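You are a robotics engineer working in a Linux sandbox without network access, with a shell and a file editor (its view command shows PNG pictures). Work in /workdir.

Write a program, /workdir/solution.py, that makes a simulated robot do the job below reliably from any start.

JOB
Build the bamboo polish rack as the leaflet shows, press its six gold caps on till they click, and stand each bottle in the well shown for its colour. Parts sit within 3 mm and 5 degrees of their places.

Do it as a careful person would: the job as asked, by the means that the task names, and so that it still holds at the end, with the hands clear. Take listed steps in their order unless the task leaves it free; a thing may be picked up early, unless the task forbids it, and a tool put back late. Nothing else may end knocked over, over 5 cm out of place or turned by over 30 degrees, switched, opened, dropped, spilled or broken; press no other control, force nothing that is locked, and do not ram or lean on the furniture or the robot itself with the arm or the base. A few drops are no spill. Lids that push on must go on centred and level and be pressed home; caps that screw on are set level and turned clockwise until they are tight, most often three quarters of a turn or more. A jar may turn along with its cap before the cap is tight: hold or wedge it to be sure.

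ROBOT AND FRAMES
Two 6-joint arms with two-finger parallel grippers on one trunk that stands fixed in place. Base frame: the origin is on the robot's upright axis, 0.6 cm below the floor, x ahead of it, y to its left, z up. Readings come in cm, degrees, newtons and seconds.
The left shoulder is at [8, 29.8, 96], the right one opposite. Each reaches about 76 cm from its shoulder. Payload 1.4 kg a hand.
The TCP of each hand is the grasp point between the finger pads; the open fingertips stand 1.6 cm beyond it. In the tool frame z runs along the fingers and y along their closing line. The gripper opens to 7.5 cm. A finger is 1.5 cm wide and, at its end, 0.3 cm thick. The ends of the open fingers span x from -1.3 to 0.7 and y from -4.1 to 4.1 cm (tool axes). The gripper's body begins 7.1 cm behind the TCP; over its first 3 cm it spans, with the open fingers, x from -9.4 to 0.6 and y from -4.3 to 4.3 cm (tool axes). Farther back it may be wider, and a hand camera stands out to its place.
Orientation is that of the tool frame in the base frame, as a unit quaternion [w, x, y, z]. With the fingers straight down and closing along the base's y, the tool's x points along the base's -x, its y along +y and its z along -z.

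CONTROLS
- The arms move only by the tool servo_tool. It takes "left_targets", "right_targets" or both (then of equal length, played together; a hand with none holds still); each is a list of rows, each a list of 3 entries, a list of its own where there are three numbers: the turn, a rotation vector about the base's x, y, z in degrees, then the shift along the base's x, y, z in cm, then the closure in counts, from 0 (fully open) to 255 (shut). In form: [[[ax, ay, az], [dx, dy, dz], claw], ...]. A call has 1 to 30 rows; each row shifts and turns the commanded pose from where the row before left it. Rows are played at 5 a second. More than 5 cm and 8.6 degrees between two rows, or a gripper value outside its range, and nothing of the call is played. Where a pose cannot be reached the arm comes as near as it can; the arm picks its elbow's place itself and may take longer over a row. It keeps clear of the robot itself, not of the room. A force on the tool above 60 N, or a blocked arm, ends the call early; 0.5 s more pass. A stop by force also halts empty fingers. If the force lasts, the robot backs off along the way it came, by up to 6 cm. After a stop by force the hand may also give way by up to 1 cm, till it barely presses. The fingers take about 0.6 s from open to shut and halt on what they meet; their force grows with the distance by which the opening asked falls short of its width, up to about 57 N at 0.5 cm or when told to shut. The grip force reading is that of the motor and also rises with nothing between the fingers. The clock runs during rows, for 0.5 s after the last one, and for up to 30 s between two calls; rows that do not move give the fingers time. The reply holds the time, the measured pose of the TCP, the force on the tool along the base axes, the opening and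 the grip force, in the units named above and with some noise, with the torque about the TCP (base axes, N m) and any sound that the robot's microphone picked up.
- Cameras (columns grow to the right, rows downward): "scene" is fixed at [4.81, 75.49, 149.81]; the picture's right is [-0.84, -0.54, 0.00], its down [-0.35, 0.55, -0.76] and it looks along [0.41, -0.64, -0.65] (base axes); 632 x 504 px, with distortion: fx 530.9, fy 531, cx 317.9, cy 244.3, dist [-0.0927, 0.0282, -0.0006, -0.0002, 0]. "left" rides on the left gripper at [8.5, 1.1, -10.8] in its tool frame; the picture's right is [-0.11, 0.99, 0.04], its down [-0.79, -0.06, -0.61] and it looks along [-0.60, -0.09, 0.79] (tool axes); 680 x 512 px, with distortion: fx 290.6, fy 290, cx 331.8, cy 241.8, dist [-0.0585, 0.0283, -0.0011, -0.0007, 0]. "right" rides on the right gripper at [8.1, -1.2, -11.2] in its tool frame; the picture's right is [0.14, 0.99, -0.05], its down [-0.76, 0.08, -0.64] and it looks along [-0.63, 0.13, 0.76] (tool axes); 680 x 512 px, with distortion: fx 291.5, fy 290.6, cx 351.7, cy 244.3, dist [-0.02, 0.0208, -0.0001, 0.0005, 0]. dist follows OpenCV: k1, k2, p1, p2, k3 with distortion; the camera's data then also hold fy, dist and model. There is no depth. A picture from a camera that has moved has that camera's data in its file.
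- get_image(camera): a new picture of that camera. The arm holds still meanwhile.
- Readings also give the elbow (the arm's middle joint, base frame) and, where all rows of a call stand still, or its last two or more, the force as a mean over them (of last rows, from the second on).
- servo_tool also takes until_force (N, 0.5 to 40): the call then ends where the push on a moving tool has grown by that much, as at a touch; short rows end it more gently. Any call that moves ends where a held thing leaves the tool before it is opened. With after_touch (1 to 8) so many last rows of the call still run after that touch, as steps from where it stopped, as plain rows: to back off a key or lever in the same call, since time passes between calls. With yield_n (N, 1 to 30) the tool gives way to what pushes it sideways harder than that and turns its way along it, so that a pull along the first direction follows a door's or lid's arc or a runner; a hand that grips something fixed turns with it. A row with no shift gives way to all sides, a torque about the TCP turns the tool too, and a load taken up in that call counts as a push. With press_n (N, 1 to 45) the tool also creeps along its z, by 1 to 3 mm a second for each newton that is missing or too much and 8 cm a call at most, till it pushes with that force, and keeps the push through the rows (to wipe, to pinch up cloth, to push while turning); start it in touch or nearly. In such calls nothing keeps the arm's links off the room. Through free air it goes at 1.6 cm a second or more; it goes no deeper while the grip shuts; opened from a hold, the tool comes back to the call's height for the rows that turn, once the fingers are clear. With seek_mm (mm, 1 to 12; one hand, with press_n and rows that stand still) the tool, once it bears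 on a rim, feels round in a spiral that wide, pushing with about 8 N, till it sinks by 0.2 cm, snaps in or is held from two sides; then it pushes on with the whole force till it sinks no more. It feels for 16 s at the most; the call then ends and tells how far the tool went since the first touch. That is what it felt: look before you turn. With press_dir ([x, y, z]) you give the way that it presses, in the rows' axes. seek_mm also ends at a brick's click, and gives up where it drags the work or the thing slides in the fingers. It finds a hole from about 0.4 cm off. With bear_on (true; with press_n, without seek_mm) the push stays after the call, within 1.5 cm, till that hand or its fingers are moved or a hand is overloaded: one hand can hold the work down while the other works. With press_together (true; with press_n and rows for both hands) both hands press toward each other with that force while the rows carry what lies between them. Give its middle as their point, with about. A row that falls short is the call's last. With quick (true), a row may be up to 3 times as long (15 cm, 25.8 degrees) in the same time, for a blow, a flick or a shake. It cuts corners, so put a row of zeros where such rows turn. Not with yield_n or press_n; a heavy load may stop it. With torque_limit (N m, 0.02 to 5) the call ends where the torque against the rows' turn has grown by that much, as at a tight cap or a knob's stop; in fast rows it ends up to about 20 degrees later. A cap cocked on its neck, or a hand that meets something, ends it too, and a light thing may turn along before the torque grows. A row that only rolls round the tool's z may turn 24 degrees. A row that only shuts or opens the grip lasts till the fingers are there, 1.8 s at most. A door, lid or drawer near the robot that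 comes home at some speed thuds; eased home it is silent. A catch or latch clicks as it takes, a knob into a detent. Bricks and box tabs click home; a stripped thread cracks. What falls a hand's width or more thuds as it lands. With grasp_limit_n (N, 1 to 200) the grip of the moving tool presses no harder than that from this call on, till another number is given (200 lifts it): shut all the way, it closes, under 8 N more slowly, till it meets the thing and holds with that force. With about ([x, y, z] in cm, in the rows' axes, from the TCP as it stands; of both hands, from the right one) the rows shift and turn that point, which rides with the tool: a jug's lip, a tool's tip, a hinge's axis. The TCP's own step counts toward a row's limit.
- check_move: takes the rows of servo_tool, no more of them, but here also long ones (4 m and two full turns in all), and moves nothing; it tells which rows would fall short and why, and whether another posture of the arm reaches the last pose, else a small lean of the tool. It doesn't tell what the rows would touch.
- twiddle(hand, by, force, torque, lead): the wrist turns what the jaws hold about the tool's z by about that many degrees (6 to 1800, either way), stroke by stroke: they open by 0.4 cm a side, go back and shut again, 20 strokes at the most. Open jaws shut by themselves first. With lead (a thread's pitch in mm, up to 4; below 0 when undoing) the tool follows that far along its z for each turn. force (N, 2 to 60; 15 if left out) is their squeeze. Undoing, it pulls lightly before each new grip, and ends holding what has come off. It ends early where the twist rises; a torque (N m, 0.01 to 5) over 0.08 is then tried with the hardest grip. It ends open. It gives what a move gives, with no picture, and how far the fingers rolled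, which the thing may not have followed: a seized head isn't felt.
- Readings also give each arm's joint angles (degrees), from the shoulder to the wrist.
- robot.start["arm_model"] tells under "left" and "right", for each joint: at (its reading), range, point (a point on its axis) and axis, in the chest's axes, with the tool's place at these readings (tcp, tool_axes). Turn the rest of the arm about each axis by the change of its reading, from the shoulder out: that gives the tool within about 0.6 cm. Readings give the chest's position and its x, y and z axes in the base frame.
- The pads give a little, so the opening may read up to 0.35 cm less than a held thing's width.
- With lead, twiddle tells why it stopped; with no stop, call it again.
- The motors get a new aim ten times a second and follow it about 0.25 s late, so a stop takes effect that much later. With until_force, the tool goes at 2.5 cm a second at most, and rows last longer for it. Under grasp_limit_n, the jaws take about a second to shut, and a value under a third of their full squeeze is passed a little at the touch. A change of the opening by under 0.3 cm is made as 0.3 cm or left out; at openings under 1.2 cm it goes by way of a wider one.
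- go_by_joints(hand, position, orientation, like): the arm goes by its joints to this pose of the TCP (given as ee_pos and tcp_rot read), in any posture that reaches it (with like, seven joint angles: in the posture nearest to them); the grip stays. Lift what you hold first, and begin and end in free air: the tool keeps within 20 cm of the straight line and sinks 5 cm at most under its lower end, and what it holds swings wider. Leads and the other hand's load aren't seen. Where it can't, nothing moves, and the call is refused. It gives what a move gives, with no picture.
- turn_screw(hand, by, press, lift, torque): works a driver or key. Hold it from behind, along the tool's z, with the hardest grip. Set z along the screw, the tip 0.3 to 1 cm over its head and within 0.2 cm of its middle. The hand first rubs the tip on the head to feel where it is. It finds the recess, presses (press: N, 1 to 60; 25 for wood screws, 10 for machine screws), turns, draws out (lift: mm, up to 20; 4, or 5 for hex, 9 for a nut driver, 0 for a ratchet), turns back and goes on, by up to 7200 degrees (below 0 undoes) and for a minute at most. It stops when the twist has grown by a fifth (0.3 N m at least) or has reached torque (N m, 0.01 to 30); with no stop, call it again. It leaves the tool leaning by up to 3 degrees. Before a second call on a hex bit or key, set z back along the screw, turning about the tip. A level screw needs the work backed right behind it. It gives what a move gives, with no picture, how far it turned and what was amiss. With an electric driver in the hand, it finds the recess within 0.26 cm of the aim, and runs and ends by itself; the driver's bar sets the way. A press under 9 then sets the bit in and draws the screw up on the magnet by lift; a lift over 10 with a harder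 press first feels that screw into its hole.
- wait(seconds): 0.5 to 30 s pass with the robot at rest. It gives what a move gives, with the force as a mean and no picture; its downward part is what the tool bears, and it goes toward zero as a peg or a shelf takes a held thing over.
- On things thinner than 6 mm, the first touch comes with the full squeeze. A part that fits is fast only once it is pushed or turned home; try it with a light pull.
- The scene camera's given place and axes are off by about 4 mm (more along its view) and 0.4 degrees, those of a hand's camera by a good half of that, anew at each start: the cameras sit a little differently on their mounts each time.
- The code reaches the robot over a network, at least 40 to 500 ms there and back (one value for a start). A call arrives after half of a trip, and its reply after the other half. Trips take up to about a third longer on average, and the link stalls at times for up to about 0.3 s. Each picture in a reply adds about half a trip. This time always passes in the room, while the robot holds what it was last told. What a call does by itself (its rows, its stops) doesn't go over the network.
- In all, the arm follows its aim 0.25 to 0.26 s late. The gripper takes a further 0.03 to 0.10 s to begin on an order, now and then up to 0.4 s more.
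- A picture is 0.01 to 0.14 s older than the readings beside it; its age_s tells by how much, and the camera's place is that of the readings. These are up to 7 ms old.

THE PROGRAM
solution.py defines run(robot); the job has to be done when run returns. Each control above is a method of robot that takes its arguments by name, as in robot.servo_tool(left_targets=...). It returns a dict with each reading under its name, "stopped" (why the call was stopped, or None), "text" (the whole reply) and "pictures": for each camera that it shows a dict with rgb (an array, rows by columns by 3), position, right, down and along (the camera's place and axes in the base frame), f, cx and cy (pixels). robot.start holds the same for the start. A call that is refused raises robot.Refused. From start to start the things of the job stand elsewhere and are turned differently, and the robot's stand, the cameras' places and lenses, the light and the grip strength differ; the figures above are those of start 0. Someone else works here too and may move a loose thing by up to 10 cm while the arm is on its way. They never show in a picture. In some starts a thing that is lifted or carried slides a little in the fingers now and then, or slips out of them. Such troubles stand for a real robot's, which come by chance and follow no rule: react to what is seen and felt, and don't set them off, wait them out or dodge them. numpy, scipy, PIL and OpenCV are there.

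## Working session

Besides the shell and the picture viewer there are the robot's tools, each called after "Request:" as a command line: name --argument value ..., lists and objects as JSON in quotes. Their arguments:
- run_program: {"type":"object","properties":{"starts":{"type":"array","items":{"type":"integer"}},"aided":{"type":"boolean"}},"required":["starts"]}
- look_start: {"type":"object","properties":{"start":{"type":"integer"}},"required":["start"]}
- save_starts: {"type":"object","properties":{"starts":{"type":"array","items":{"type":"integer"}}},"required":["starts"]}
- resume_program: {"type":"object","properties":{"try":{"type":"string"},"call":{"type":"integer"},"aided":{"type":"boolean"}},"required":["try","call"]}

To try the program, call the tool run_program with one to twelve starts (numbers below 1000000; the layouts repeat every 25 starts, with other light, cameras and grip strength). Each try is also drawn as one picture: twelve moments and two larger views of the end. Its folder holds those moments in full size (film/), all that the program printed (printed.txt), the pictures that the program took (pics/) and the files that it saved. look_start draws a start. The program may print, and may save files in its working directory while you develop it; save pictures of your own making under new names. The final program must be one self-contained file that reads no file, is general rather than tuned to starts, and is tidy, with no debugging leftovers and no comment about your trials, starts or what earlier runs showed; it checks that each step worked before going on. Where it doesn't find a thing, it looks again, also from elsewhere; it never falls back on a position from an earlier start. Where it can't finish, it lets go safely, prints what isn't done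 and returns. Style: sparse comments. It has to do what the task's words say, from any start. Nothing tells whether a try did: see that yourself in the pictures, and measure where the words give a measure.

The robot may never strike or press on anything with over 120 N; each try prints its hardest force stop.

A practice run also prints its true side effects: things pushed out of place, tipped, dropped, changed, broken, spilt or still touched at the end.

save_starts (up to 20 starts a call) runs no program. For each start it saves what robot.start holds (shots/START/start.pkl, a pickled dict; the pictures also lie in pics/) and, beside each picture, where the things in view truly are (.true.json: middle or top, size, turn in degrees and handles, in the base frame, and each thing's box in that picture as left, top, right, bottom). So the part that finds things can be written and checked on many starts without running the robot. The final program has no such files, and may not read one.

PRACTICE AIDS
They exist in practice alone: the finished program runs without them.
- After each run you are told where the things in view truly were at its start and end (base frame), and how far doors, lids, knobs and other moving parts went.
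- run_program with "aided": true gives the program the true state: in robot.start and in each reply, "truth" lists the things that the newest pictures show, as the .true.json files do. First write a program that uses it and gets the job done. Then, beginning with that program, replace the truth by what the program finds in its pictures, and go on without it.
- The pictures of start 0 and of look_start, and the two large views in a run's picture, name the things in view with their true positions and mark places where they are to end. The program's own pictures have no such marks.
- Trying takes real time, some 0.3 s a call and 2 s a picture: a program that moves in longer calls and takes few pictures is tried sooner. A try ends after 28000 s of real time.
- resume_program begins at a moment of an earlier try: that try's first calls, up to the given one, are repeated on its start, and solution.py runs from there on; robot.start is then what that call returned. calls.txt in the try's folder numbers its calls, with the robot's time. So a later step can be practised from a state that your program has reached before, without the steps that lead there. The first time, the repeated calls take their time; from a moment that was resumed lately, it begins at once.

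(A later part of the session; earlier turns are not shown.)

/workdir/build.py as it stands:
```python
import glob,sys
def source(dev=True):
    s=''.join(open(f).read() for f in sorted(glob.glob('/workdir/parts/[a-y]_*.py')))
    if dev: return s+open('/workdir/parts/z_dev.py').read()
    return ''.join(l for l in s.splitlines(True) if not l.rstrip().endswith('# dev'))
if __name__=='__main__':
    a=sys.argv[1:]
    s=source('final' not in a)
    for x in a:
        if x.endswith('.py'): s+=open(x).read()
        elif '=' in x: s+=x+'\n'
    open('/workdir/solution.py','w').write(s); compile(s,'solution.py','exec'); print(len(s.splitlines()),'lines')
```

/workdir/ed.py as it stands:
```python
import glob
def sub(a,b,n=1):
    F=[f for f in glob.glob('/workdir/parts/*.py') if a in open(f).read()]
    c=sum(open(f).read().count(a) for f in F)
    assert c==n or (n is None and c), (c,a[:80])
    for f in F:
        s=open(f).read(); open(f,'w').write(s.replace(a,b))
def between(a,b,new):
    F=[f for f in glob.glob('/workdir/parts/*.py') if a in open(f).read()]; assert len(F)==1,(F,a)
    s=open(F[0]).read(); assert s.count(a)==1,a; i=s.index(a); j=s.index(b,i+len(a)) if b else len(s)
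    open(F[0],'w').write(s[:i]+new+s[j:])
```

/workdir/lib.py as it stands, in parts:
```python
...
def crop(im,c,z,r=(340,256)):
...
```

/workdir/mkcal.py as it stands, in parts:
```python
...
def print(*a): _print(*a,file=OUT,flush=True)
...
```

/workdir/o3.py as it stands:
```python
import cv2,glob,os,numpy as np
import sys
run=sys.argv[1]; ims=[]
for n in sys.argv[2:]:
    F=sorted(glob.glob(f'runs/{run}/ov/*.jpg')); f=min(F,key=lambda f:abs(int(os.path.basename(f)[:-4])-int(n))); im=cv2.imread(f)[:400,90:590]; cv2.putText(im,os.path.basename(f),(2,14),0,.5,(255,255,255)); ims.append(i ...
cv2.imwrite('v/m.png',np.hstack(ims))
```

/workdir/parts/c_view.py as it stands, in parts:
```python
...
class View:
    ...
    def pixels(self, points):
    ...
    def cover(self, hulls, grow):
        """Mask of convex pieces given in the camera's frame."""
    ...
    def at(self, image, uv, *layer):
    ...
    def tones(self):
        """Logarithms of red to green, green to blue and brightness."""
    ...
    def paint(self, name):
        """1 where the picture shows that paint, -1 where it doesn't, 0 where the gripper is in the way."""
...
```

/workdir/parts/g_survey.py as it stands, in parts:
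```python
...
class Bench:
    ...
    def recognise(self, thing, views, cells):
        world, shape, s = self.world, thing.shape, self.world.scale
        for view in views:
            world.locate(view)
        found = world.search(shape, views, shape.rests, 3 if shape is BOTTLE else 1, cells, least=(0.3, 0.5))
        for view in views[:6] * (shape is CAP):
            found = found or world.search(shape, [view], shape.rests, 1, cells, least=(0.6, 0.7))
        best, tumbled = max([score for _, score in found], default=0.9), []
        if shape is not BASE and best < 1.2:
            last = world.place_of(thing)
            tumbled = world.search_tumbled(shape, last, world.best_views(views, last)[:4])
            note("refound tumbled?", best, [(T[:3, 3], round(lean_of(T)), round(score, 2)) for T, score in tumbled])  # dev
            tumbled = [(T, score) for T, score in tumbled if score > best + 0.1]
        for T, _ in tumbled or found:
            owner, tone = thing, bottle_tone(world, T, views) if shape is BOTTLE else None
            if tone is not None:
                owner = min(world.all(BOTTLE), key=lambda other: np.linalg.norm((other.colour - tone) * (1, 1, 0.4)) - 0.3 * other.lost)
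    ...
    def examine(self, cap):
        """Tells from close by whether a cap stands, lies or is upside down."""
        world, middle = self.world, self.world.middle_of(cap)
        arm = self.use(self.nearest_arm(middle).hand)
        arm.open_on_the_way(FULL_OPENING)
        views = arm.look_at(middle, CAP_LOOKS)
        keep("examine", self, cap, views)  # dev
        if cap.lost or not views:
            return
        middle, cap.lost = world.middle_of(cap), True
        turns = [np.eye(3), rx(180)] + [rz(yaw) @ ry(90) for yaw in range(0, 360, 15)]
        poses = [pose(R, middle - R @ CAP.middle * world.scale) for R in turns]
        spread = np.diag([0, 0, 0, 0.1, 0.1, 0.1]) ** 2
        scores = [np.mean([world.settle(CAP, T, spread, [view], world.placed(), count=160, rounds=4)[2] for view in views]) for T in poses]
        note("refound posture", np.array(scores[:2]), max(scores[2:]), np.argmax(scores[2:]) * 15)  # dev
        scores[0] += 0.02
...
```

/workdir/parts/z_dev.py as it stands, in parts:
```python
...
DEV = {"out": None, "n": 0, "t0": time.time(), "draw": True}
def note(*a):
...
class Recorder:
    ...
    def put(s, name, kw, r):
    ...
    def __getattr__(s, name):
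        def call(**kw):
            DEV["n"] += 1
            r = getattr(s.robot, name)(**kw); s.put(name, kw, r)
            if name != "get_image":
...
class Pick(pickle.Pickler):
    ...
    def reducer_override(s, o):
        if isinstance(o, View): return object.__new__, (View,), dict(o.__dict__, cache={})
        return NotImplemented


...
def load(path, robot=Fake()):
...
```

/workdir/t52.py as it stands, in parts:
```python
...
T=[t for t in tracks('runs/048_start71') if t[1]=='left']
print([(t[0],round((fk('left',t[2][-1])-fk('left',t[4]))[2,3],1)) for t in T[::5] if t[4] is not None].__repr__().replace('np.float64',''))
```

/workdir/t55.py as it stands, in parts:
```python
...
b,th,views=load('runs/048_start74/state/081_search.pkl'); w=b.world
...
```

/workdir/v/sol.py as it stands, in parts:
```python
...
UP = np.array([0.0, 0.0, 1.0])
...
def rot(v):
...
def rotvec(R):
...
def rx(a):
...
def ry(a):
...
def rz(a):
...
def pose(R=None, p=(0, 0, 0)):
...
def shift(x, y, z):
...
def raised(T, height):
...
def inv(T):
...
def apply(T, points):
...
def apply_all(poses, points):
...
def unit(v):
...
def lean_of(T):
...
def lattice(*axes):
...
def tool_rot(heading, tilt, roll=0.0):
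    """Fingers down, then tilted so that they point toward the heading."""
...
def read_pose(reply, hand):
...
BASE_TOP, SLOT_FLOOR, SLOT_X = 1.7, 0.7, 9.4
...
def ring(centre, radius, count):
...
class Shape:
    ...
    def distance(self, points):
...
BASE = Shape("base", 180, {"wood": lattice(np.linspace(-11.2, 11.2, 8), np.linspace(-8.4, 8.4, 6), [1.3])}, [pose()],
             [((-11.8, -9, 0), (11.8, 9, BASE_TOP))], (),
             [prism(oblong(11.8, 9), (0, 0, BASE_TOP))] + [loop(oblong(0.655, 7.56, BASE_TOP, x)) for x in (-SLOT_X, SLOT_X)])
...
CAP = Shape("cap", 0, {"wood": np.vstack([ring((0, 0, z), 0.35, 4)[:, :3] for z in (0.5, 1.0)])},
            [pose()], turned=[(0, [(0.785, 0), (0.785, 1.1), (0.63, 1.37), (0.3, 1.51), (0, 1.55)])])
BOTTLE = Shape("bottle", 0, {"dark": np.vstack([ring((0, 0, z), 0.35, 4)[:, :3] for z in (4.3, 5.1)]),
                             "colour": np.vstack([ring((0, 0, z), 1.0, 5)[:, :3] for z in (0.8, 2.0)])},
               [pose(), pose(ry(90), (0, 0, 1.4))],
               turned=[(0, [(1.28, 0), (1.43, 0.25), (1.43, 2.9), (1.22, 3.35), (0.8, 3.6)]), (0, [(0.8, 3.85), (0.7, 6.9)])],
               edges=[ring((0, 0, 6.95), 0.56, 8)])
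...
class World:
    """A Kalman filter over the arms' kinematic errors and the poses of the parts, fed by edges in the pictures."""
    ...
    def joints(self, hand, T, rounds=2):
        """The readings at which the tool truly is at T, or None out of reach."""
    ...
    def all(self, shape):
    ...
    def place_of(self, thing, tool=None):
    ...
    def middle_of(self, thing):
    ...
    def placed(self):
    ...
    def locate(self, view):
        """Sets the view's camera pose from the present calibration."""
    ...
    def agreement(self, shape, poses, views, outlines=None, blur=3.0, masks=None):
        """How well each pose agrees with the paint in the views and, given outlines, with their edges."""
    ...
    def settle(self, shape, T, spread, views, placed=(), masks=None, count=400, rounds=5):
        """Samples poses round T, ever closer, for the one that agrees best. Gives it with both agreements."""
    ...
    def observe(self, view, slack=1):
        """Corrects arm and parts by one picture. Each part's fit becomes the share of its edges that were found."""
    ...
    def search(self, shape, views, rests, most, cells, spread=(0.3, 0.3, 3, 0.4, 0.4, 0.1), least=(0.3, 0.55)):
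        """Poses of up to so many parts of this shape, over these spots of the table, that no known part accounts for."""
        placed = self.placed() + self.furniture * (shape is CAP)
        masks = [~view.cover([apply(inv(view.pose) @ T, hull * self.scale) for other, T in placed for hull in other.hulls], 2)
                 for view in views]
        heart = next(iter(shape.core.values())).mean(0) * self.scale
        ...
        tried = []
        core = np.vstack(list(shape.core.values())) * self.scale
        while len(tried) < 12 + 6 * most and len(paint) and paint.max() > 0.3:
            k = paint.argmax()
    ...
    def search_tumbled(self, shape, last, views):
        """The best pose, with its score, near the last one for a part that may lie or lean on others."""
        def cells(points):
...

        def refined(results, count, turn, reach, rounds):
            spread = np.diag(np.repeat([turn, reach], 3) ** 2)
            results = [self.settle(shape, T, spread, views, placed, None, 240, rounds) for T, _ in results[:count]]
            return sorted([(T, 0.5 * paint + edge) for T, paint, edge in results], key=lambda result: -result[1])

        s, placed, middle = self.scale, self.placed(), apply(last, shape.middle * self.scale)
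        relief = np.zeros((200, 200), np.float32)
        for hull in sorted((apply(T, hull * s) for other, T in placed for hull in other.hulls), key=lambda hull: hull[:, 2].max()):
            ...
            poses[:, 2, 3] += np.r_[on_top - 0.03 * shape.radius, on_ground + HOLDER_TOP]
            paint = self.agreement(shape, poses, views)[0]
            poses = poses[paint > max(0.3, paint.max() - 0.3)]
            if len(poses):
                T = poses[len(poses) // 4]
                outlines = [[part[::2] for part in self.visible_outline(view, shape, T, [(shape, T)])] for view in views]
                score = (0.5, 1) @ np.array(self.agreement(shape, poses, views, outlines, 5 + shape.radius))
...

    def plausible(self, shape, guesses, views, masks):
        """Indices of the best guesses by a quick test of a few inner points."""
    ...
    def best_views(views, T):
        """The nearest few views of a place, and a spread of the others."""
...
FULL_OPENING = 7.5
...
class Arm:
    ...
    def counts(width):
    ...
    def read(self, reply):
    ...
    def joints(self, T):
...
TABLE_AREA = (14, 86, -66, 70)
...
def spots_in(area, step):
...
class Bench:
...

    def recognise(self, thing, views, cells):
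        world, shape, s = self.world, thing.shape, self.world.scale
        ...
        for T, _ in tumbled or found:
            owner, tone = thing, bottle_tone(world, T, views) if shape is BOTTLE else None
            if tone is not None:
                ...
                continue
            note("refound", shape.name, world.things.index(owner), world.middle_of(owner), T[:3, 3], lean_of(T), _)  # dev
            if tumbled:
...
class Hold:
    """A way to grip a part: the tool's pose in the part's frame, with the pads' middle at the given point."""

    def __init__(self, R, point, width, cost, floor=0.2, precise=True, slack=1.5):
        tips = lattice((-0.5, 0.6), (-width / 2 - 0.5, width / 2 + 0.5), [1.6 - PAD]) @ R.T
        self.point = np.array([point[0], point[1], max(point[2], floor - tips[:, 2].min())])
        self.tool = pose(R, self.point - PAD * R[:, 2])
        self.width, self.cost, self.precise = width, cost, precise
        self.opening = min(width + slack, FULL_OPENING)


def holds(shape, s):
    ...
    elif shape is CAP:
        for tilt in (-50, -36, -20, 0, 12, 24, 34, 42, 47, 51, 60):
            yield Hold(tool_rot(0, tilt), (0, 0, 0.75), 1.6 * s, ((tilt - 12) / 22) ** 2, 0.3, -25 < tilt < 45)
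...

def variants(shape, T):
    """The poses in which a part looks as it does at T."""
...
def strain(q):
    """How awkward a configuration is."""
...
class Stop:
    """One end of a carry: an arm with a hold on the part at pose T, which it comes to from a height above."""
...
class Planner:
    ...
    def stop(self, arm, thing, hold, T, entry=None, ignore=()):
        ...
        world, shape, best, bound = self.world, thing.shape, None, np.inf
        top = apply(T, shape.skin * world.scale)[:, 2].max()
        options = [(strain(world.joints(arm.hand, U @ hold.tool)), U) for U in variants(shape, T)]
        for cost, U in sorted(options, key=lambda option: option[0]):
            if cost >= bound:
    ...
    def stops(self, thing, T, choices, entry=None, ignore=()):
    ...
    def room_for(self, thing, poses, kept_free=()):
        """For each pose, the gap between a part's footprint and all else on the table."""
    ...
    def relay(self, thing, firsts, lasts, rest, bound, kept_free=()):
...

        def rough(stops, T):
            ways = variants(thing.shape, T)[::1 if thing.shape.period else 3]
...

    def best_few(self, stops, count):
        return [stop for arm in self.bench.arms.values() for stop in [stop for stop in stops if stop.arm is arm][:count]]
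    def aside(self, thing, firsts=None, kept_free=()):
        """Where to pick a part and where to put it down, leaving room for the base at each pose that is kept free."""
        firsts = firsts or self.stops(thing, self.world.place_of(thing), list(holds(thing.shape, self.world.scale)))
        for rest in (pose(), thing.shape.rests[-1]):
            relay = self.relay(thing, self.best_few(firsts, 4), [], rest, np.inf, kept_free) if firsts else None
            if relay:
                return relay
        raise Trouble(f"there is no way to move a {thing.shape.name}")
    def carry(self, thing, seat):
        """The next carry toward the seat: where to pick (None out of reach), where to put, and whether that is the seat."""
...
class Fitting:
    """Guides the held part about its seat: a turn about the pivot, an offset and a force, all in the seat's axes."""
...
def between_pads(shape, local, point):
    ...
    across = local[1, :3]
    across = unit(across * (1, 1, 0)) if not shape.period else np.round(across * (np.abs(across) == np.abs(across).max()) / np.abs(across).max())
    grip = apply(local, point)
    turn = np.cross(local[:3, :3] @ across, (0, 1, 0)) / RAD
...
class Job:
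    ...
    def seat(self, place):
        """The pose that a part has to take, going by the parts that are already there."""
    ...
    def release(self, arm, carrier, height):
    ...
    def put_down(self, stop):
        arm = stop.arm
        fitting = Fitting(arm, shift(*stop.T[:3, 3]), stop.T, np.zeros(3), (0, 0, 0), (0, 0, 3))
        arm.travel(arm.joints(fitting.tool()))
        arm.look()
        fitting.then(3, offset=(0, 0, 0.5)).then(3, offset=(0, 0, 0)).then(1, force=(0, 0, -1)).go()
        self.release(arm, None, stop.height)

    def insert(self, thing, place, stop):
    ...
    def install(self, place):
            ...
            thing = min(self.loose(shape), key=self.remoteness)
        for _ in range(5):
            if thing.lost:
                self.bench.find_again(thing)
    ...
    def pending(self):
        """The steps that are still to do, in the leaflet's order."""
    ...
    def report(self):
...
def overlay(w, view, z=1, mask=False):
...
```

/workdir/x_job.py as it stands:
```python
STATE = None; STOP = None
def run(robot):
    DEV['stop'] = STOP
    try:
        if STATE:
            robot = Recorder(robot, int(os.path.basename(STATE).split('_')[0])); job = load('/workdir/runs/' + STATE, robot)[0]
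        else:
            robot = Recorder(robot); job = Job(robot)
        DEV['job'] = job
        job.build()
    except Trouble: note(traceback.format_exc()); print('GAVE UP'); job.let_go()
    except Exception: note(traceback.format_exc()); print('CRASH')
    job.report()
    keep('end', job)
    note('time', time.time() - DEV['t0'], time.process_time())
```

View /workdir/v/m.png

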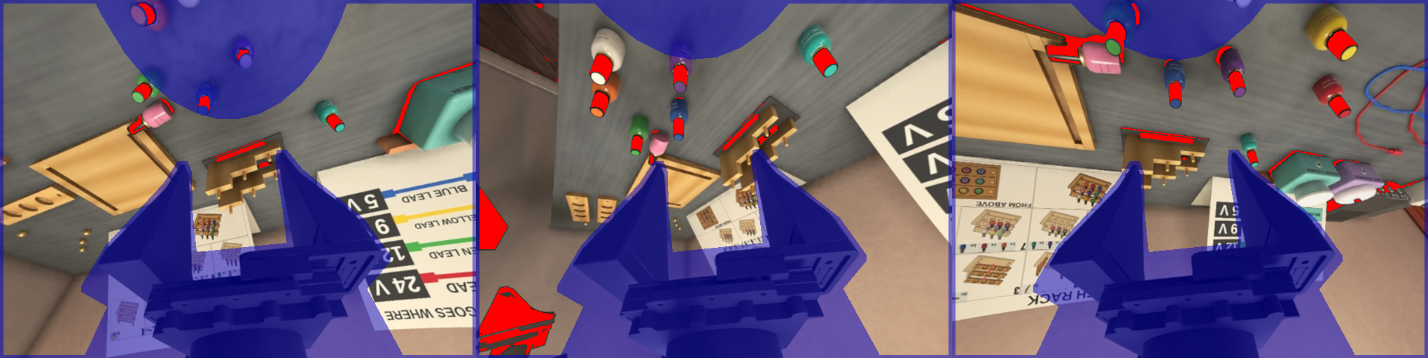

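```bash
cd /workdir && cat > e1.py <<'E'
from ed import *
sub('''        masks = [~view.cover([apply(inv(view.pose) @ T, hull * self.scale) for other, T in placed for hull in other.hulls], 2)
                 for view in views]''','''        known = [apply(T, hull * self.scale) for other, T in placed if (shape, other) != (BOTTLE, BASE) for hull in other.hulls]
        masks = [~view.cover([apply(inv(view.pose), hull) for hull in known], 2) for view in views]''')
sub("[pose(), pose(ry(90), (0, 0, 1.4))],","[pose(), pose(ry(80), (0, 0, 1.4)), pose(ry(90), (0, 0, 1.4))],")
sub("            [pose()], turned=[(0, [(0.785, 0),","            [pose(), pose(ry(90), (0, 0, 0.8))], turned=[(0, [(0.785, 0),")
sub('''    across = unit(across * (1, 1, 0)) if not shape.period else np.round(across * (np.abs(across) == np.abs(across).max()) / np.abs(across).max())
''','''    if shape.period or abs(across[2]) > 0.7:
        across = np.sign(across) * (np.abs(across) == np.abs(across).max())
    else:
        across = unit(across * (1, 1, 0))
''')
sub('''    """A way to grip a part: the tool's pose in the part's frame, with the pads' middle at the given point."""

    def __init__(self, R, point, width, cost, floor=0.2, precise=True, slack=1.5):''','''    """A way to grip a part: the tool's pose in the part's frame, with the pads' middle at the given point.
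    A part may be let go askew, to tip into its rest; the landing hold then tells how the hand stands to that rest."""

    def __init__(self, R, point, width, cost, floor=0.2, precise=True, slack=1.5, landing=None):''')
sub('''        self.width, self.cost, self.precise = width, cost, precise
        self.opening = min(width + slack, FULL_OPENING)
''','''        self.width, self.cost, self.precise, self.landing = width, cost, precise, landing or self
        self.opening = min(width + slack, FULL_OPENING)
        corners = [lattice((-0.5, 0.6), (-self.opening / 2 - 0.3, self.opening / 2 + 0.3), [1.6]), lattice([-9.8], (-4.3, 4.3), [-5.9])]
        self.corners = apply(self.tool, np.vstack(corners))
''')
between('''        for tilt in (-50, -36, -20, 0, 12''','''def variants''','''        for tilt in (-34, -20, 0, 12, 24, 34, 42, 47, 51):
            yield Hold(tool_rot(0, tilt), (0, 0, 0.75), 1.6 * s, ((tilt - 12) / 22) ** 2, 0.3, -25 < tilt < 45)
        for way in (-1, 1):
            for tilt in (57, 147):
                yield fallen_cap_hold(tool_rot(0, way * tilt), s, 6, fallen_cap_hold(tool_rot(0, way * (tilt - 24)), s, 0))
            for R in (tool_rot(0, way * 90), tool_rot(0, way * 123), rx(way * 90)):
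                yield fallen_cap_hold(R, s, 10)
    else:
        for tilt in (-120, -90, -60, -45, -20, 0, 12, 24, 36, 48, 62, 90, 120):
            yield Hold(tool_rot(0, tilt), (0, 0, 5.2 * s), 1.55 * s, ((tilt - 12) / 30) ** 2, precise=abs(tilt) < 70)


def fallen_cap_hold(R, s, cost, landing=None):
    return Hold(R, 0.7 * UP - 0.3 * R[:, 2], 1.6 * s, cost, -np.inf, False, landing=landing)


''')
sub('''        top = apply(T, shape.skin * world.scale)[:, 2].max()
        options = [(strain(world.joints(arm.hand, U @ hold.tool)), U) for U in variants(shape, T)]
''','''        bottom, top = np.sort(apply(T, shape.skin * world.scale)[:, 2])[[0, -1]]
        options = [(strain(world.joints(arm.hand, U @ hold.tool)), U) for U in variants(shape, T) if hold.lowest(U) > bottom]
''')
sub('''        self.corners = apply(self.tool, np.vstack(corners))
''','''        self.corners = apply(self.tool, np.vstack(corners))

    def lowest(self, T):
        """How low fingertips and gripper come with the part at T."""
        return (self.corners @ T[2, :3]).min() + T[2, 3]
''')
between('''        def rough(stops, T):''','''    def best_few''','''        def rough(holders, T):
            ways = variants(thing.shape, T)[::1 if thing.shape.period else 3]
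            costs = [(stop.cost + stop.hold.cost + strain(world.joints(stop.arm.hand, U @ hold.tool)), (stop, hold))
                     for stop, hold in holders for U in ways if hold.lowest(U) > 0]
            return min(costs, key=lambda option: option[0], default=(np.inf if holders else 0, None))

        for T, cramped in poses:
            cost, first = rough([(stop, stop.hold.landing) for stop in firsts], T)
            further, last = rough([(stop, stop.hold) for stop in lasts], T)
            options.append((cost + further + cramped, cramped, T, first, last))
        best = None
        for cost, cramped, T, *holders in sorted(options, key=lambda option: option[0])[:60]:
            if cost >= bound:
                break
            ends = [(stop, self.stop(stop.arm, thing, hold, T)) for stop, hold in filter(None, holders)]
            if all(there for _, there in ends):
                cost = cramped + sum(stop.cost + stop.hold.cost + there.cost for stop, there in ends)
                if cost < bound:
                    best, bound = ends[0], cost
        return best

''')
between('''        firsts = firsts or self.stops(thing, self.world.place_of(thing), list''','''            if relay:
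                return relay''','''        shape, choices = thing.shape, list(holds(thing.shape, self.world.scale))
        firsts = firsts or self.stops(thing, self.world.place_of(thing), choices)
        righting = [Stop(arm, hold, None, 0, 0) for arm in self.bench.arms.values() for hold in choices
                    if not shape.period and 115 < lean_of(hold.tool) < 125]
        for rest, lasts in ((pose(), []), (shape.rests[-1], righting)):
            relay = self.relay(thing, self.best_few(firsts, 4), lasts, rest, np.inf, kept_free) if firsts else None
''')
sub('''        arm = stop.arm
        fitting = Fitting(arm, shift(*stop.T[:3, 3]), stop.T, np.zeros(3), (0, 0, 0), (0, 0, 3))
''','''        arm, thing = stop.arm, stop.arm.held
        T = stop.T @ stop.hold.tool @ inv(arm.hold.tool)
        fitting = Fitting(arm, shift(*T[:3, 3]), T, np.zeros(3), (0, 0, 0), (0, 0, 3))
''')
sub('''        self.release(arm, None, stop.height)
''','''        thing.lost = stop.hold is not arm.hold or lean_of(T) > 45
        self.release(arm, None, stop.height)
''')
sub('''        for _ in range(5):
            if thing.lost:''','''        for _ in range(7):
            if thing.lost:''')
sub('''        found = world.search(shape, views, shape.rests, 3 if shape is BOTTLE else 1, cells, least=(0.3, 0.5))
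        for view in views[:6] * (shape is CAP):
            found = found or world.search(shape, [view], shape.rests, 1, cells, least=(0.6, 0.7))
        best, tumbled = max([score for _, score in found], default=0.9), []
''','''        rests = shape.rests[:1 if shape is CAP else None]
        found = world.search(shape, views, rests, 3 if shape is BOTTLE else 1, cells, least=(0.3, 0.5))
        for view in views[:6] * (shape is CAP):
            found = found or world.search(shape, [view], rests, 1, cells, least=(0.6, 0.7))
        best, tumbled = max([score for _, score in found], default=1.05 if shape is CAP else 0.9), []
''')
sub('''        """Tells from close by whether a cap stands, lies or is upside down."""
''','''        """Tells from close by whether a cap stands, lies, is upside down or isn't there at all."""
        def bore_darkness(T, view):
            inner, outer = (view.at(view.tones(), view.pixels(apply(T, ring((0, 0, 0), r, 12)[:, :3])))[:, 2] for r in (0.16, 0.55))
            return np.percentile(outer, 25) - np.median(inner)

''')
between('''        spread = np.diag([0, 0, 0, 0.1, 0.1, 0.1]) ** 2''',None,'''        spread = np.diag([0, 0, 0, 0.15, 0.15, 0.15]) ** 2
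        fits = [[world.settle(CAP, T, spread, [view], world.placed(), count=160, rounds=5) for view in views] for T in poses]
        scores = np.array([np.mean([edge for _, _, edge in fit if edge > 0.1] or 0) for fit in fits])
        scores[0] += 0.02
        scores[1] = np.median([bore_darkness(T, view) for (T, _, _), view in zip(fits[1], views)]) > 0.2
        note("refound posture", scores[:2], max(scores[2:]), np.argmax(scores[2:]) * 15, true_near(arm, "cap", middle))  # dev
        if scores.max() > (0.72 if middle[2] > BASE_TOP else 0.55):
            world.put(cap, None, poses[scores.argmax()], np.array([1, 1, 8, 0.15, 0.15, 0.06]))
            for view in views:
                world.observe(view)
''')
E
python3 e1.py; tail -22 parts/g_survey.py | head -8; cat >> parts/z_dev.py <<'E'


def true_near(arm, name, p):
    near = sorted([t for t in DEV.get("truth") or [] if name in t["name"]], key=lambda t: np.linalg.norm(np.array(t["centre"][:2]) - p[:2]))[:1]
    return [(t["centre"], t["tilt"]) for t in near]
E
python3 - <<'E'
s=open('/workdir/parts/z_dev.py').read()
s=s.replace('''r = getattr(s.robot, name)(**kw); s.put(name, kw, r)''','''r = getattr(s.robot, name)(**kw); s.put(name, kw, r); DEV["truth"] = r.get("truth")''')
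s=s.replace('''        if isinstance(o, View): return''','''        if isinstance(o, View): return''')
open('/workdir/parts/z_dev.py','w').write(s)
E
cat > x_drop.py <<'E'
DROP = ('cap', 'bottle'); DROPP = 0.3; DROPMAX = 4
class Dropper:
    """Practice only: opens the fingers early in a carry and answers as the robot does after a slip."""
    def __init__(s, robot):
        s.robot, s.start, s.Refused = robot, robot.start, robot.Refused
        s.fix = {}; s.cmd = {}; s.seen = []; s.due = None; s.drops = 0
        s.rng = np.random.default_rng(int(abs(robot.start['left_ee_pos'][0] * 100 + robot.start['right_ee_pos'][1] * 1e4 + robot.start['left_force'][0] * 10)))
    def get_image(s, **kw): return s.robot.get_image(**kw)
    def raw(s, h, rows):
        T = s.cmd[h]
        for a, d, c in rows: T = pose(rot(a) @ T[:3, :3], T[:3, 3] + d)
        r = s.robot.servo_tool(**{h + '_targets': rows})
        s.cmd[h] = read_pose(r, h) if r['stopped'] else T
        return r
    def servo_tool(s, **kw):
        (key, rows), = kw.items(); h = key.split('_')[0]; arm = DEV['job'].bench.arms[h]
        if h in s.fix:
            M, T = s.fix.pop(h), s.cmd[h]
            s.raw(h, [[(rotvec(M[:3, :3] @ T[:3, :3].T) / 2).tolist(), ((M - T)[:3, 3] / 2).tolist(), rows[0][2]]] * 2)
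        if not arm.held: s.due = None
        elif arm.held not in s.seen:
            s.seen.append(arm.held)
            if arm.held.shape.name in DROP and s.drops < DROPMAX and s.rng.random() < DROPP: s.due = int(s.rng.integers(2, 11))
        if s.due is None: return s.raw(h, rows)
        if s.due >= len(rows):
            s.due -= len(rows); return s.raw(h, rows)
        k, s.due = s.due, None; s.drops += 1
        rows = [[a, d, c if i < k else arm.counts(arm.hold.width + 1.5)] for i, (a, d, c) in enumerate(rows[:k + 2] + [[[0, 0, 0], [0, 0, 0], 0]] * 3)]
        r = s.raw(h, rows + [[[0, 0, 0], [0, 0, 1], rows[-1][2]]] * 4 + [[[0, 0, 0], [0, 0, 0], 255]] * 5)
        s.fix[h] = read_pose(r, h)
        note('TEXT DROP', arm.held.shape.name, r[h + '_ee_pos'])
        return dict(r, stopped='dropped')
E
python3 - <<'E'
s=open('/workdir/x_job.py').read()
s=s.replace('''    try:
        if STATE:''','''    dropper = robot = Dropper(robot) if 'Dropper' in globals() else robot
    try:
        if STATE:''').replace('''        DEV['job'] = job
''','''        DEV['job'] = job
        if 'Dropper' in globals(): dropper.cmd = {h: a.command for h, a in job.bench.arms.items()}
''').replace("    job.report()\n","    print('pending', len(job.pending()), 'silent', len(job.silent))\n")
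open('/workdir/x_job.py','w').write(s)
E
sed -i '$d' t55.py; python3 t55.py; cat > t56.py <<'E'
from lib import *
sol.note=lambda *a:None
job=load('runs/048_start73/state/260_step.pkl')[0]; w=job.world; p=job.planner
rng=np.random.default_rng(1)
for shape,place in ((CAP,(CAP,2,-1)),(BOTTLE,(BOTTLE,2,2))):
  for th in w.all(shape)[:6]:
    T0=th.local
    for k in range(3):
        R=rx(180) if k==0 and shape is CAP else rz(rng.uniform(0,360))@ry(90)
        th.local=pose(R,T0[:3,3]*(1,1,0)); th.local=raised(th.local,-apply(th.local,shape.skin*w.scale)[:,2].min())
        if shape is BOTTLE and p.room_for(th,th.local[None])[0]<0: continue
        t=time.time(); out=[]
        for i in range(4):
            try: a,b,final=p.carry(th,job.seat(place))
            except Trouble as e: out.append(str(e)); break
            if not a: out.append('RAKE/ROOM'); break
            out.append((a.arm.hand[0],round(180-lean_of(a.hold.tool)),round(float(a.cost),1),round(float(b.cost),1),round(lean_of(b.T))))
            if final: break
            th.local=b.T
        print(shape.name,T0[:2,3].round(),round(lean_of(R)),out,round(time.time()-t,1))
    th.local=T0
E
python3 t56.py
```

```text
            return np.percentile(outer, 25) - np.median(inner)

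        world, middle = self.world, self.world.middle_of(cap)
        arm = self.use(self.nearest_arm(middle).hand)
        arm.open_on_the_way(FULL_OPENING)
        views = arm.look_at(middle, CAP_LOOKS)
        keep("examine", self, cap, views)  # dev
        if cap.lost or not views:
[] 0.4366755485534668
   [41.14  8.08  1.4 ] 80 0.83 0.4
   [41.09  8.1   1.41] 80 0.83 0.39
   [39.7   8.92  1.36] 80 0.71 0.34
   [42.64 -1.48  1.56] 90 0.83 0.28
[] 0.29912447929382324
   [41.14  8.76  1.25] 82 0.71 0.5
   [41.18  8.69  1.26] 83 0.71 0.47
   [41.25  7.45  0.81] 97 0.71 0.45
   [41.2   7.32  0.99] 99 0.6 0.48
cap [67. -6.] 180 ['RAKE/ROOM'] 0.3
cap [67. -6.] 90 ['RAKE/ROOM'] 0.2
cap [67. -6.] 90 ['RAKE/ROOM'] 0.2
cap [ 62. -24.] 180 [('r', 147, 0.0, 0.5, 90), ('r', 57, 1.0, 0.4, 0), ('l', 24, 0.3, 0.1, 0)] 3.3
cap [ 62. -24.] 90 [('r', 90, 0.4, 0.6, 90), ('r', 57, 0.0, 0.4, 0), ('l', 24, 0.3, 0.1, 0)] 2.7
cap [ 62. -24.] 90 [('r', 90, 1.1, 0.6, 90), ('r', 57, 0.0, 0.4, 0), ('l', 24, 0.3, 0.1, 0)] 2.6
cap [ 64. -29.] 180 [('r', 147, 0.0, 0.1, 90), ('r', 57, 0.5, 0.4, 0), ('l', 24, 0.3, 0.1, 0)] 2.5
cap [ 64. -29.] 90 [('r', 90, 0.1, 0.2, 90), ('r', 57, 0.2, 0.4, 0), ('l', 24, 0.3, 0.1, 0)] 2.7
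cap [ 64. -29.] 90 [('r', 57, 0.2, 0.4, 0), ('l', 24, 0.3, 0.1, 0)] 1.1
cap [ 66. -13.] 180 [('r', 147, 0.6, 0.5, 90), ('r', 57, 0.9, 0.1, 0), ('l', 12, 0.5, 0.1, 0)] 3.1
cap [ 66. -13.] 90 [('r', 90, 0.1, 0.4, 90), ('r', 57, 0.1, 0.4, 0), ('l', 24, 0.3, 0.1, 0)] 2.8
cap [ 66. -13.] 90 [('r', 90, 0.5, 0.5, 90), ('r', 57, 0.1, 0.6, 0), ('l', 12, 0.3, 0.1, 0)] 3.1
cap [ 76. -22.] 180 ['RAKE/ROOM'] 0.2
cap [ 76. -22.] 90 ['RAKE/ROOM'] 0.2
cap [ 76. -22.] 90 ['RAKE/ROOM'] 0.2
cap [ 66. -32.] 180 [('r', 147, 0.0, 0.1, 90), ('r', 57, 0.5, 0.4, 0), ('l', 24, 0.3, 0.1, 0)] 2.8
cap [ 66. -32.] 90 [('r', 90, 0.1, 0.2, 90), ('r', 57, 0.1, 0.4, 0), ('l', 24, 0.3, 0.1, 0)] 2.7
cap [ 66. -32.] 90 [('r', 57, 0.0, 0.4, 0), ('l', 24, 0.3, 0.1, 0)] 1.1
bottle [48. 31.] 90 ['RAKE/ROOM'] 0.4
bottle [44. 36.] 90 ['RAKE/ROOM'] 0.3
bottle [44. 36.] 90 [('l', 90, 0.1, 0.3, 90), ('l', 62, 0.7, 0.8, 0)] 8.2
bottle [44. 36.] 90 ['RAKE/ROOM'] 0.3
bottle [36. 42.] 90 ['RAKE/ROOM'] 0.3
bottle [42. 53.] 90 [('l', 62, 0.9, 0.8, 0)] 1.3
bottle [42. 53.] 90 [('l', 45, 1.4, 1.2, 0)] 1.0
bottle [42. 53.] 90 [('l', 90, 0.1, 0.4, 90), ('l', 62, 0.8, 0.8, 0)] 8.3
bottle [36. 36.] 90 [('l', 45, 3.0, 1.2, 0)] 1.3
bottle [30. 33.] 90 [('l', 62, 0.7, 0.8, 0)] 1.2
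bottle [30. 33.] 90 [('l', 120, 3.3, 1.0, 90), ('r', 62, 0.5, 0.4, 0)] 2.7
bottle [30. 33.] 90 [('l', 120, 2.2, 1.0, 90), ('r', 62, 0.5, 0.4, 0)] 2.7
```

```bash
cd /workdir && sed -i 's/for spread in .*/for spread in [(0.3,0.3,3,.8,.8,.1),(2,2,4,.8,.8,.1),(1,1,5,1,1,.1)]:/' t55.py; python3 t55.py; cat >> t55.py <<'E'
World.settle=st
T=pose(rz(-90)@ry(79),(41,9.3,1.4)); T,p,e=w.settle(BOTTLE,T,np.diag([3,3,0,.3,.3,.3])**2,views,w.placed()); print(T[:3,3],lean_of(T),p,e)
w.put(th,None,T,np.ones(6)*.1)
cv2.imwrite('v/m.png',np.hstack([crop(overlay(w,v,3),v.pixels(w.middle_of(th)),3,(220,150)) for v in views]))
E
python3 t55.py | tail -1
```

```text
[] 0.3818094730377197
   [41.15  8.87  1.29] 80 0.83 0.48
   [41.1   8.83  1.29] 80 0.83 0.46
   [41.17  7.45  1.49] 90 0.83 0.39
   [39.73  9.08  1.32] 80 0.71 0.36
[] 0.2470993995666504
   [41.07  9.14  1.48] 80 0.71 0.52
   [41.05  9.15  1.47] 80 0.71 0.51
   [41.06  8.75  1.37] 84 0.71 0.48
   [40.99  8.68  1.37] 83 0.71 0.44
[] 0.2492225170135498
   [41.11  8.88  1.34] 80 0.83 0.47
   [41.11  8.87  1.33] 80 0.71 0.46
   [41.27  7.75  1.23] 90 0.6 0.47
   [41.25  7.71  1.2 ] 90 0.6 0.47
[40.95  9.4   1.7 ] 77.58351690940749 0.48387096774193544 0.558457711442786
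```

View /workdir/v/m.png

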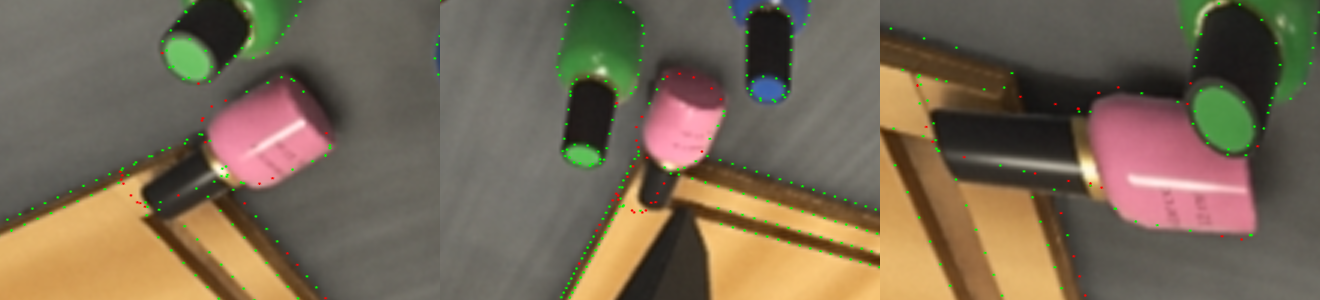

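```bash
cd /workdir && cat > e1.py <<'E'
from ed import *
between('''    def recognise(self, thing, views, cells):''','''            owner, tone = thing,''','''    def candidates(self, thing, views, cells):
        """Likely poses of a lost part, and whether they are tumbled ones."""
        world, shape = self.world, thing.shape
        for view in views:
            world.locate(view)
        if shape is BOTTLE:
            found = world.search(shape, views, shape.rests, 3, cells, (1.5, 1.5, 4, 0.6, 0.6, 0.1), (0.3, 0.4))
        else:
            found = world.search(shape, views, shape.rests[:1 if shape is CAP else None], 1, cells, least=(0.3, 0.5))
        for view in views[:6] * (shape is CAP):
            found = found or world.search(shape, [view], shape.rests[:1], 1, cells, least=(0.6, 0.7))
        best = max([score for _, score in found] + [1.05 if shape is CAP and not found else 0.9])
        if shape is not BASE and best < 1.2:
            seeds = [world.place_of(thing)] + [T for T, _ in found[:1] if shape is BOTTLE]
            tumbled = [result for T in seeds for result in world.search_tumbled(shape, T, world.best_views(views, T)[:4])]
            note("refound tumbled?", best, [(T[:3, 3], round(lean_of(T)), round(score, 2)) for T, score in tumbled])  # dev
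            T, score = max(tumbled, key=lambda result: result[1], default=(None, 0))
            if score > best + 0.1:
                return [T], True
        note("refound scores", [score for _, score in found])  # dev
        return [T for T, score in found if score > 0.9], False

    def recognise(self, thing, views, cells):
        world, shape, s = self.world, thing.shape, self.world.scale
        poses, tumbled = self.candidates(thing, views, cells)
        for T in poses:
''')
sub("T[:3, 3], lean_of(T), _)  # dev","T[:3, 3], lean_of(T), true_near(None, shape.name, T[:3, 3]))  # dev")
E
python3 e1.py; cat > t55.py <<'E'
from lib import *
for n in ('081','089','127'):
    b,th,views=load(f'runs/048_start74/state/{n}_search.pkl'); w=b.world
    last=w.middle_of(th); cells=spots_in(TABLE_AREA,.4); cells=cells[np.linalg.norm((cells-last)[:,:2],axis=1)<(18 if n<'1' else 100)]
    t=time.time(); print(b.recognise(th,views,cells),w.middle_of(th),th.fit,time.time()-t)
E
python3 t55.py | sed 's/np.float64//g;s/array//g'; cat parts/e_leaflet.py | grep -n "def bottle_tone" -A 22
```

```text
[0] refound tumbled? 0.9 []
[0] refound scores [(0.9007633587786259)]
[0] refound bottle 13 [45.71 19.34 15.27] [41.11  8.89  1.44] 81.91 []
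True [41.03  5.82  1.82] 0.7567567567567568 6.008355379104614
[0] refound tumbled? 0.9 []
[0] refound scores [(0.8227362914862915)]
False [45.72 19.34 15.27] None 8.255018711090088
[0] refound tumbled? 0.9 []
[0] refound scores []
False [45.73 19.33 15.27] None 6.706218957901001
72:def bottle_tone(world, T, views):
73-    """The colour of the body of the bottle at T, from the side that each view faces."""
74-    placed = world.placed()
75-    around = np.vstack([ring((0, 0, z), 1.4, 24)[:, :3] for z in (1.0, 1.5, 2.0, 2.5)])
76-    points = apply(T, around * world.scale)
77-    tones = []
78-    for view in views:
79-        eye = view.pose[:3, 3]
80-        facing = (unit(around * (1, 1, 0)) @ T[:3, :3].T * unit(eye - points)).sum(1) > 0.3
81-        uv = view.pixels(points[facing & ~world.hidden(points, eye, placed)])
82-        uv = uv[view.at(view.clear, uv)]
83-        if len(uv) > 8 and np.linalg.norm(eye - T[:3, 3]) < 55:
84-            tones.append(tone_of(np.median(view.at(view.rgb, uv), 0)) - view.grey)
85-    return np.median(tones, 0) if tones else None
86-
87-
88-def colour_features(tones):
89-    """Hue and saturation as a point in a disc, and how pale the colour is; alike for print and paint."""
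90-    red, yellow, light = np.array(tones).T
91-    rgb = np.exp(np.c_[red, 0 * red, -yellow])
92-    rgb /= rgb.max(1, keepdims=True)
93-    hue = unit(np.c_[rgb @ (1, -0.5, -0.5), rgb @ (0, 0.866, -0.866)])
94-    saturation = 1 - rgb.min(1)
```

```bash
cd /workdir && cat > e1.py <<'E'
from ed import *
sub('''        def refined(results, count, turn, reach, rounds):
            spread = np.diag(np.repeat([turn, reach], 3) ** 2)
            results = [self.settle(shape, T, spread, views, placed, None, 240, rounds) for T, _ in results[:count]]
            return sorted([(T, 0.5 * paint + edge) for T, paint, edge in results], key=lambda result: -result[1])

        s, placed, middle = self.scale, self.placed(), apply(last, shape.middle * self.scale)
''','''        def apart(poses):
            points = apply_all(poses, core).reshape(-1, 3)
            shares = [(other.distance(apply(inv(U), points) / s) < 0).reshape(len(poses), len(core)).mean(1) for other, U in placed]
            return np.max([np.zeros(len(poses)), *shares], 0) < 0.3

        def refined(results, count, turn, reach, rounds):
            spread = np.diag(np.repeat([turn, reach], 3) ** 2)
            results = [self.settle(shape, T, spread, views, placed, None, 240, rounds) for T, _ in results[:count]]
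            return sorted([(T, 0.5 * paint + edge) for T, paint, edge in results if apart(T[None])[0]], key=lambda result: -result[1])

        s, middle = self.scale, apply(last, shape.middle * self.scale)
        placed = [(other, U) for other, U in self.placed() if np.linalg.norm((U[:3, 3] - middle)[:2]) < 16 + other.radius + shape.radius]
        core = np.vstack(list(shape.core.values())) * s
''')
sub('''            paint = self.agreement(shape, poses, views)[0]
            poses = poses[paint > max(0.3, paint.max() - 0.3)]
''','''            paint = self.agreement(shape, poses, views)[0]
            if shape is BOTTLE:
                paint[paint > 0.3] *= apart(poses[paint > 0.3])
            poses = poses[paint > max(0.3, paint.max() - 0.3)]
''')
between('''        core = np.vstack(list(shape.core.values())) * s
        return [(T, score) for T, score in refined''','''    def plausible''','''        return refined(refined(refined(guesses, 80, 6, 0.5, 3), 16, 3, 0.3, 5), 5, 1.5, 0.15, 5)[:1]

''')
E
python3 e1.py; python3 t55.py | sed 's/np.float64//g;s/array//g'; cat > t57.py <<'E'
from lib import *
for f in ['048_start67/state/198','048_start71/state/112','048_start71/state/198']:
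    b,th,views=load(f'runs/{f}_search.pkl'); w=b.world
    last=w.middle_of(th); cells=spots_in(TABLE_AREA,.4); cells=cells[np.linalg.norm((cells-last)[:,:2],axis=1)<18]
    t=time.time(); print(b.recognise(th,views,cells),w.middle_of(th),th.fit,time.time()-t)
E
python3 t57.py | sed 's/np.float64//g;s/array//g'; python3 o3.py 048_start67 194 198 216
```

```text
[0] refound tumbled? 0.9 [(([53.62,  9.67,  1.03]), 86, (0.88)), (([38.78,  5.14,  0.11]), 53, (0.82))]
[0] refound scores [(0.9007633587786259)]
[0] refound bottle 13 [45.71 19.34 15.27] [41.11  8.89  1.44] 81.91 []
True [41.03  5.82  1.82] 0.7567567567567568 6.550999164581299
[0] refound tumbled? 0.9 [(([53.7 ,  9.5 ,  1.07]), 92, (0.92)), (([41.07,  9.35,  1.38]), 76, (1.03))]
[0] refound bottle 13 [45.72 19.34 15.27] [41.07  9.35  1.38] 75.8 []
[0]   retrack False ['bottle'] 0.91 0.92
True [41.06  6.09  2.16] 0.8444444444444444 8.762130737304688
[0] refound tumbled? 0.9 [(([53.48, 25.03,  0.99]), 94, (0.87))]
[0] refound scores []
False [45.73 19.33 15.27] None 5.694896459579468
[0] refound tumbled? 0.9 [(([41.7 ,  1.31,  6.9 ]), 33, (1.4))]
[0] refound shelf 1 [41.32  5.86 16.85] [41.7   1.31  6.9 ] 33.1 []
True [41.51  1.58  7.38] 0.9859154929577465 6.325875282287598
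[0] refound tumbled? 0.9 [(([41.41, -1.53,  2.17]), 89, (1.17))]
[0] refound side 4 [40.96 -8.54 13.01] [41.41 -1.53  2.17] 89.49 []
True [39.97 -6.18  2.19] 0.8141592920353983 8.001383781433105
[0] refound tumbled? 0.9 [(([55.34, 18.37,  0.72]), 19, (1.36))]
[0] refound side 5 [50.53 14.69 14.99] [55.34 18.37  0.72] 19.26 []
True [56.91 18.63  5.32] 0.8796296296296297 7.832141876220703
```

View /workdir/v/m.png

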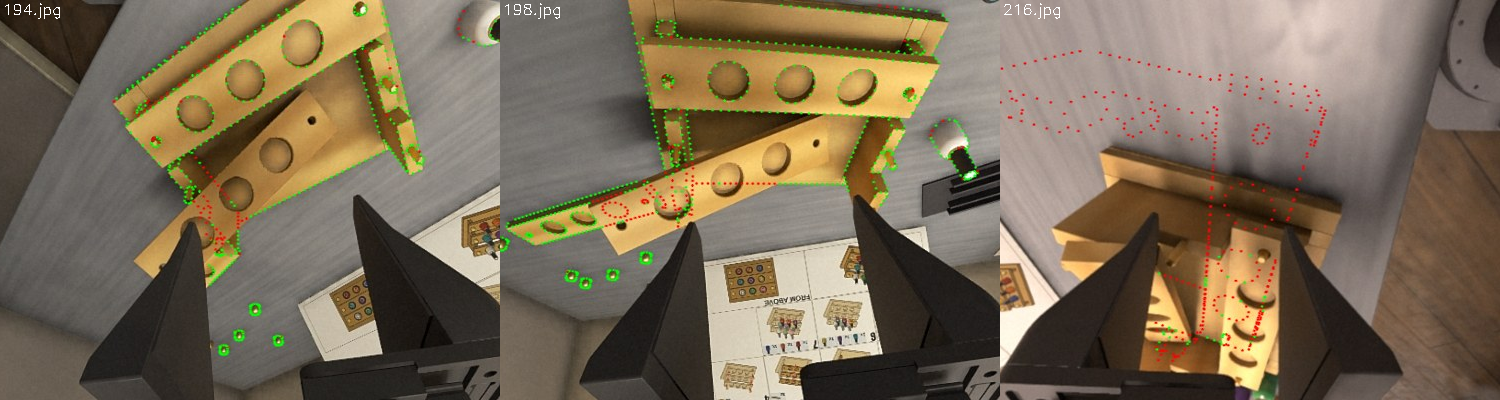

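```bash
cd /workdir && python3 - <<'E'
s=open('x_drop.py').read()
s=s.replace("DROP = ('cap', 'bottle'); DROPP = 0.3","DROP = [('cap', 'bottle'), ('bottle',), ('cap', 'shelf'), ('side', 'bottle')]; DROPP = 0.33")
s=s.replace("    def get_image(s","        s.kinds = DROP[s.rng.integers(len(DROP))]\n    def get_image(s").replace("name in DROP and","name in s.kinds and")
open('x_drop.py','w').write(s)
E
python3 build.py x_drop.py x_job.py; python3 -c "import ast;ast.parse(open('solution.py').read())"
```

```text
2567 lines
```

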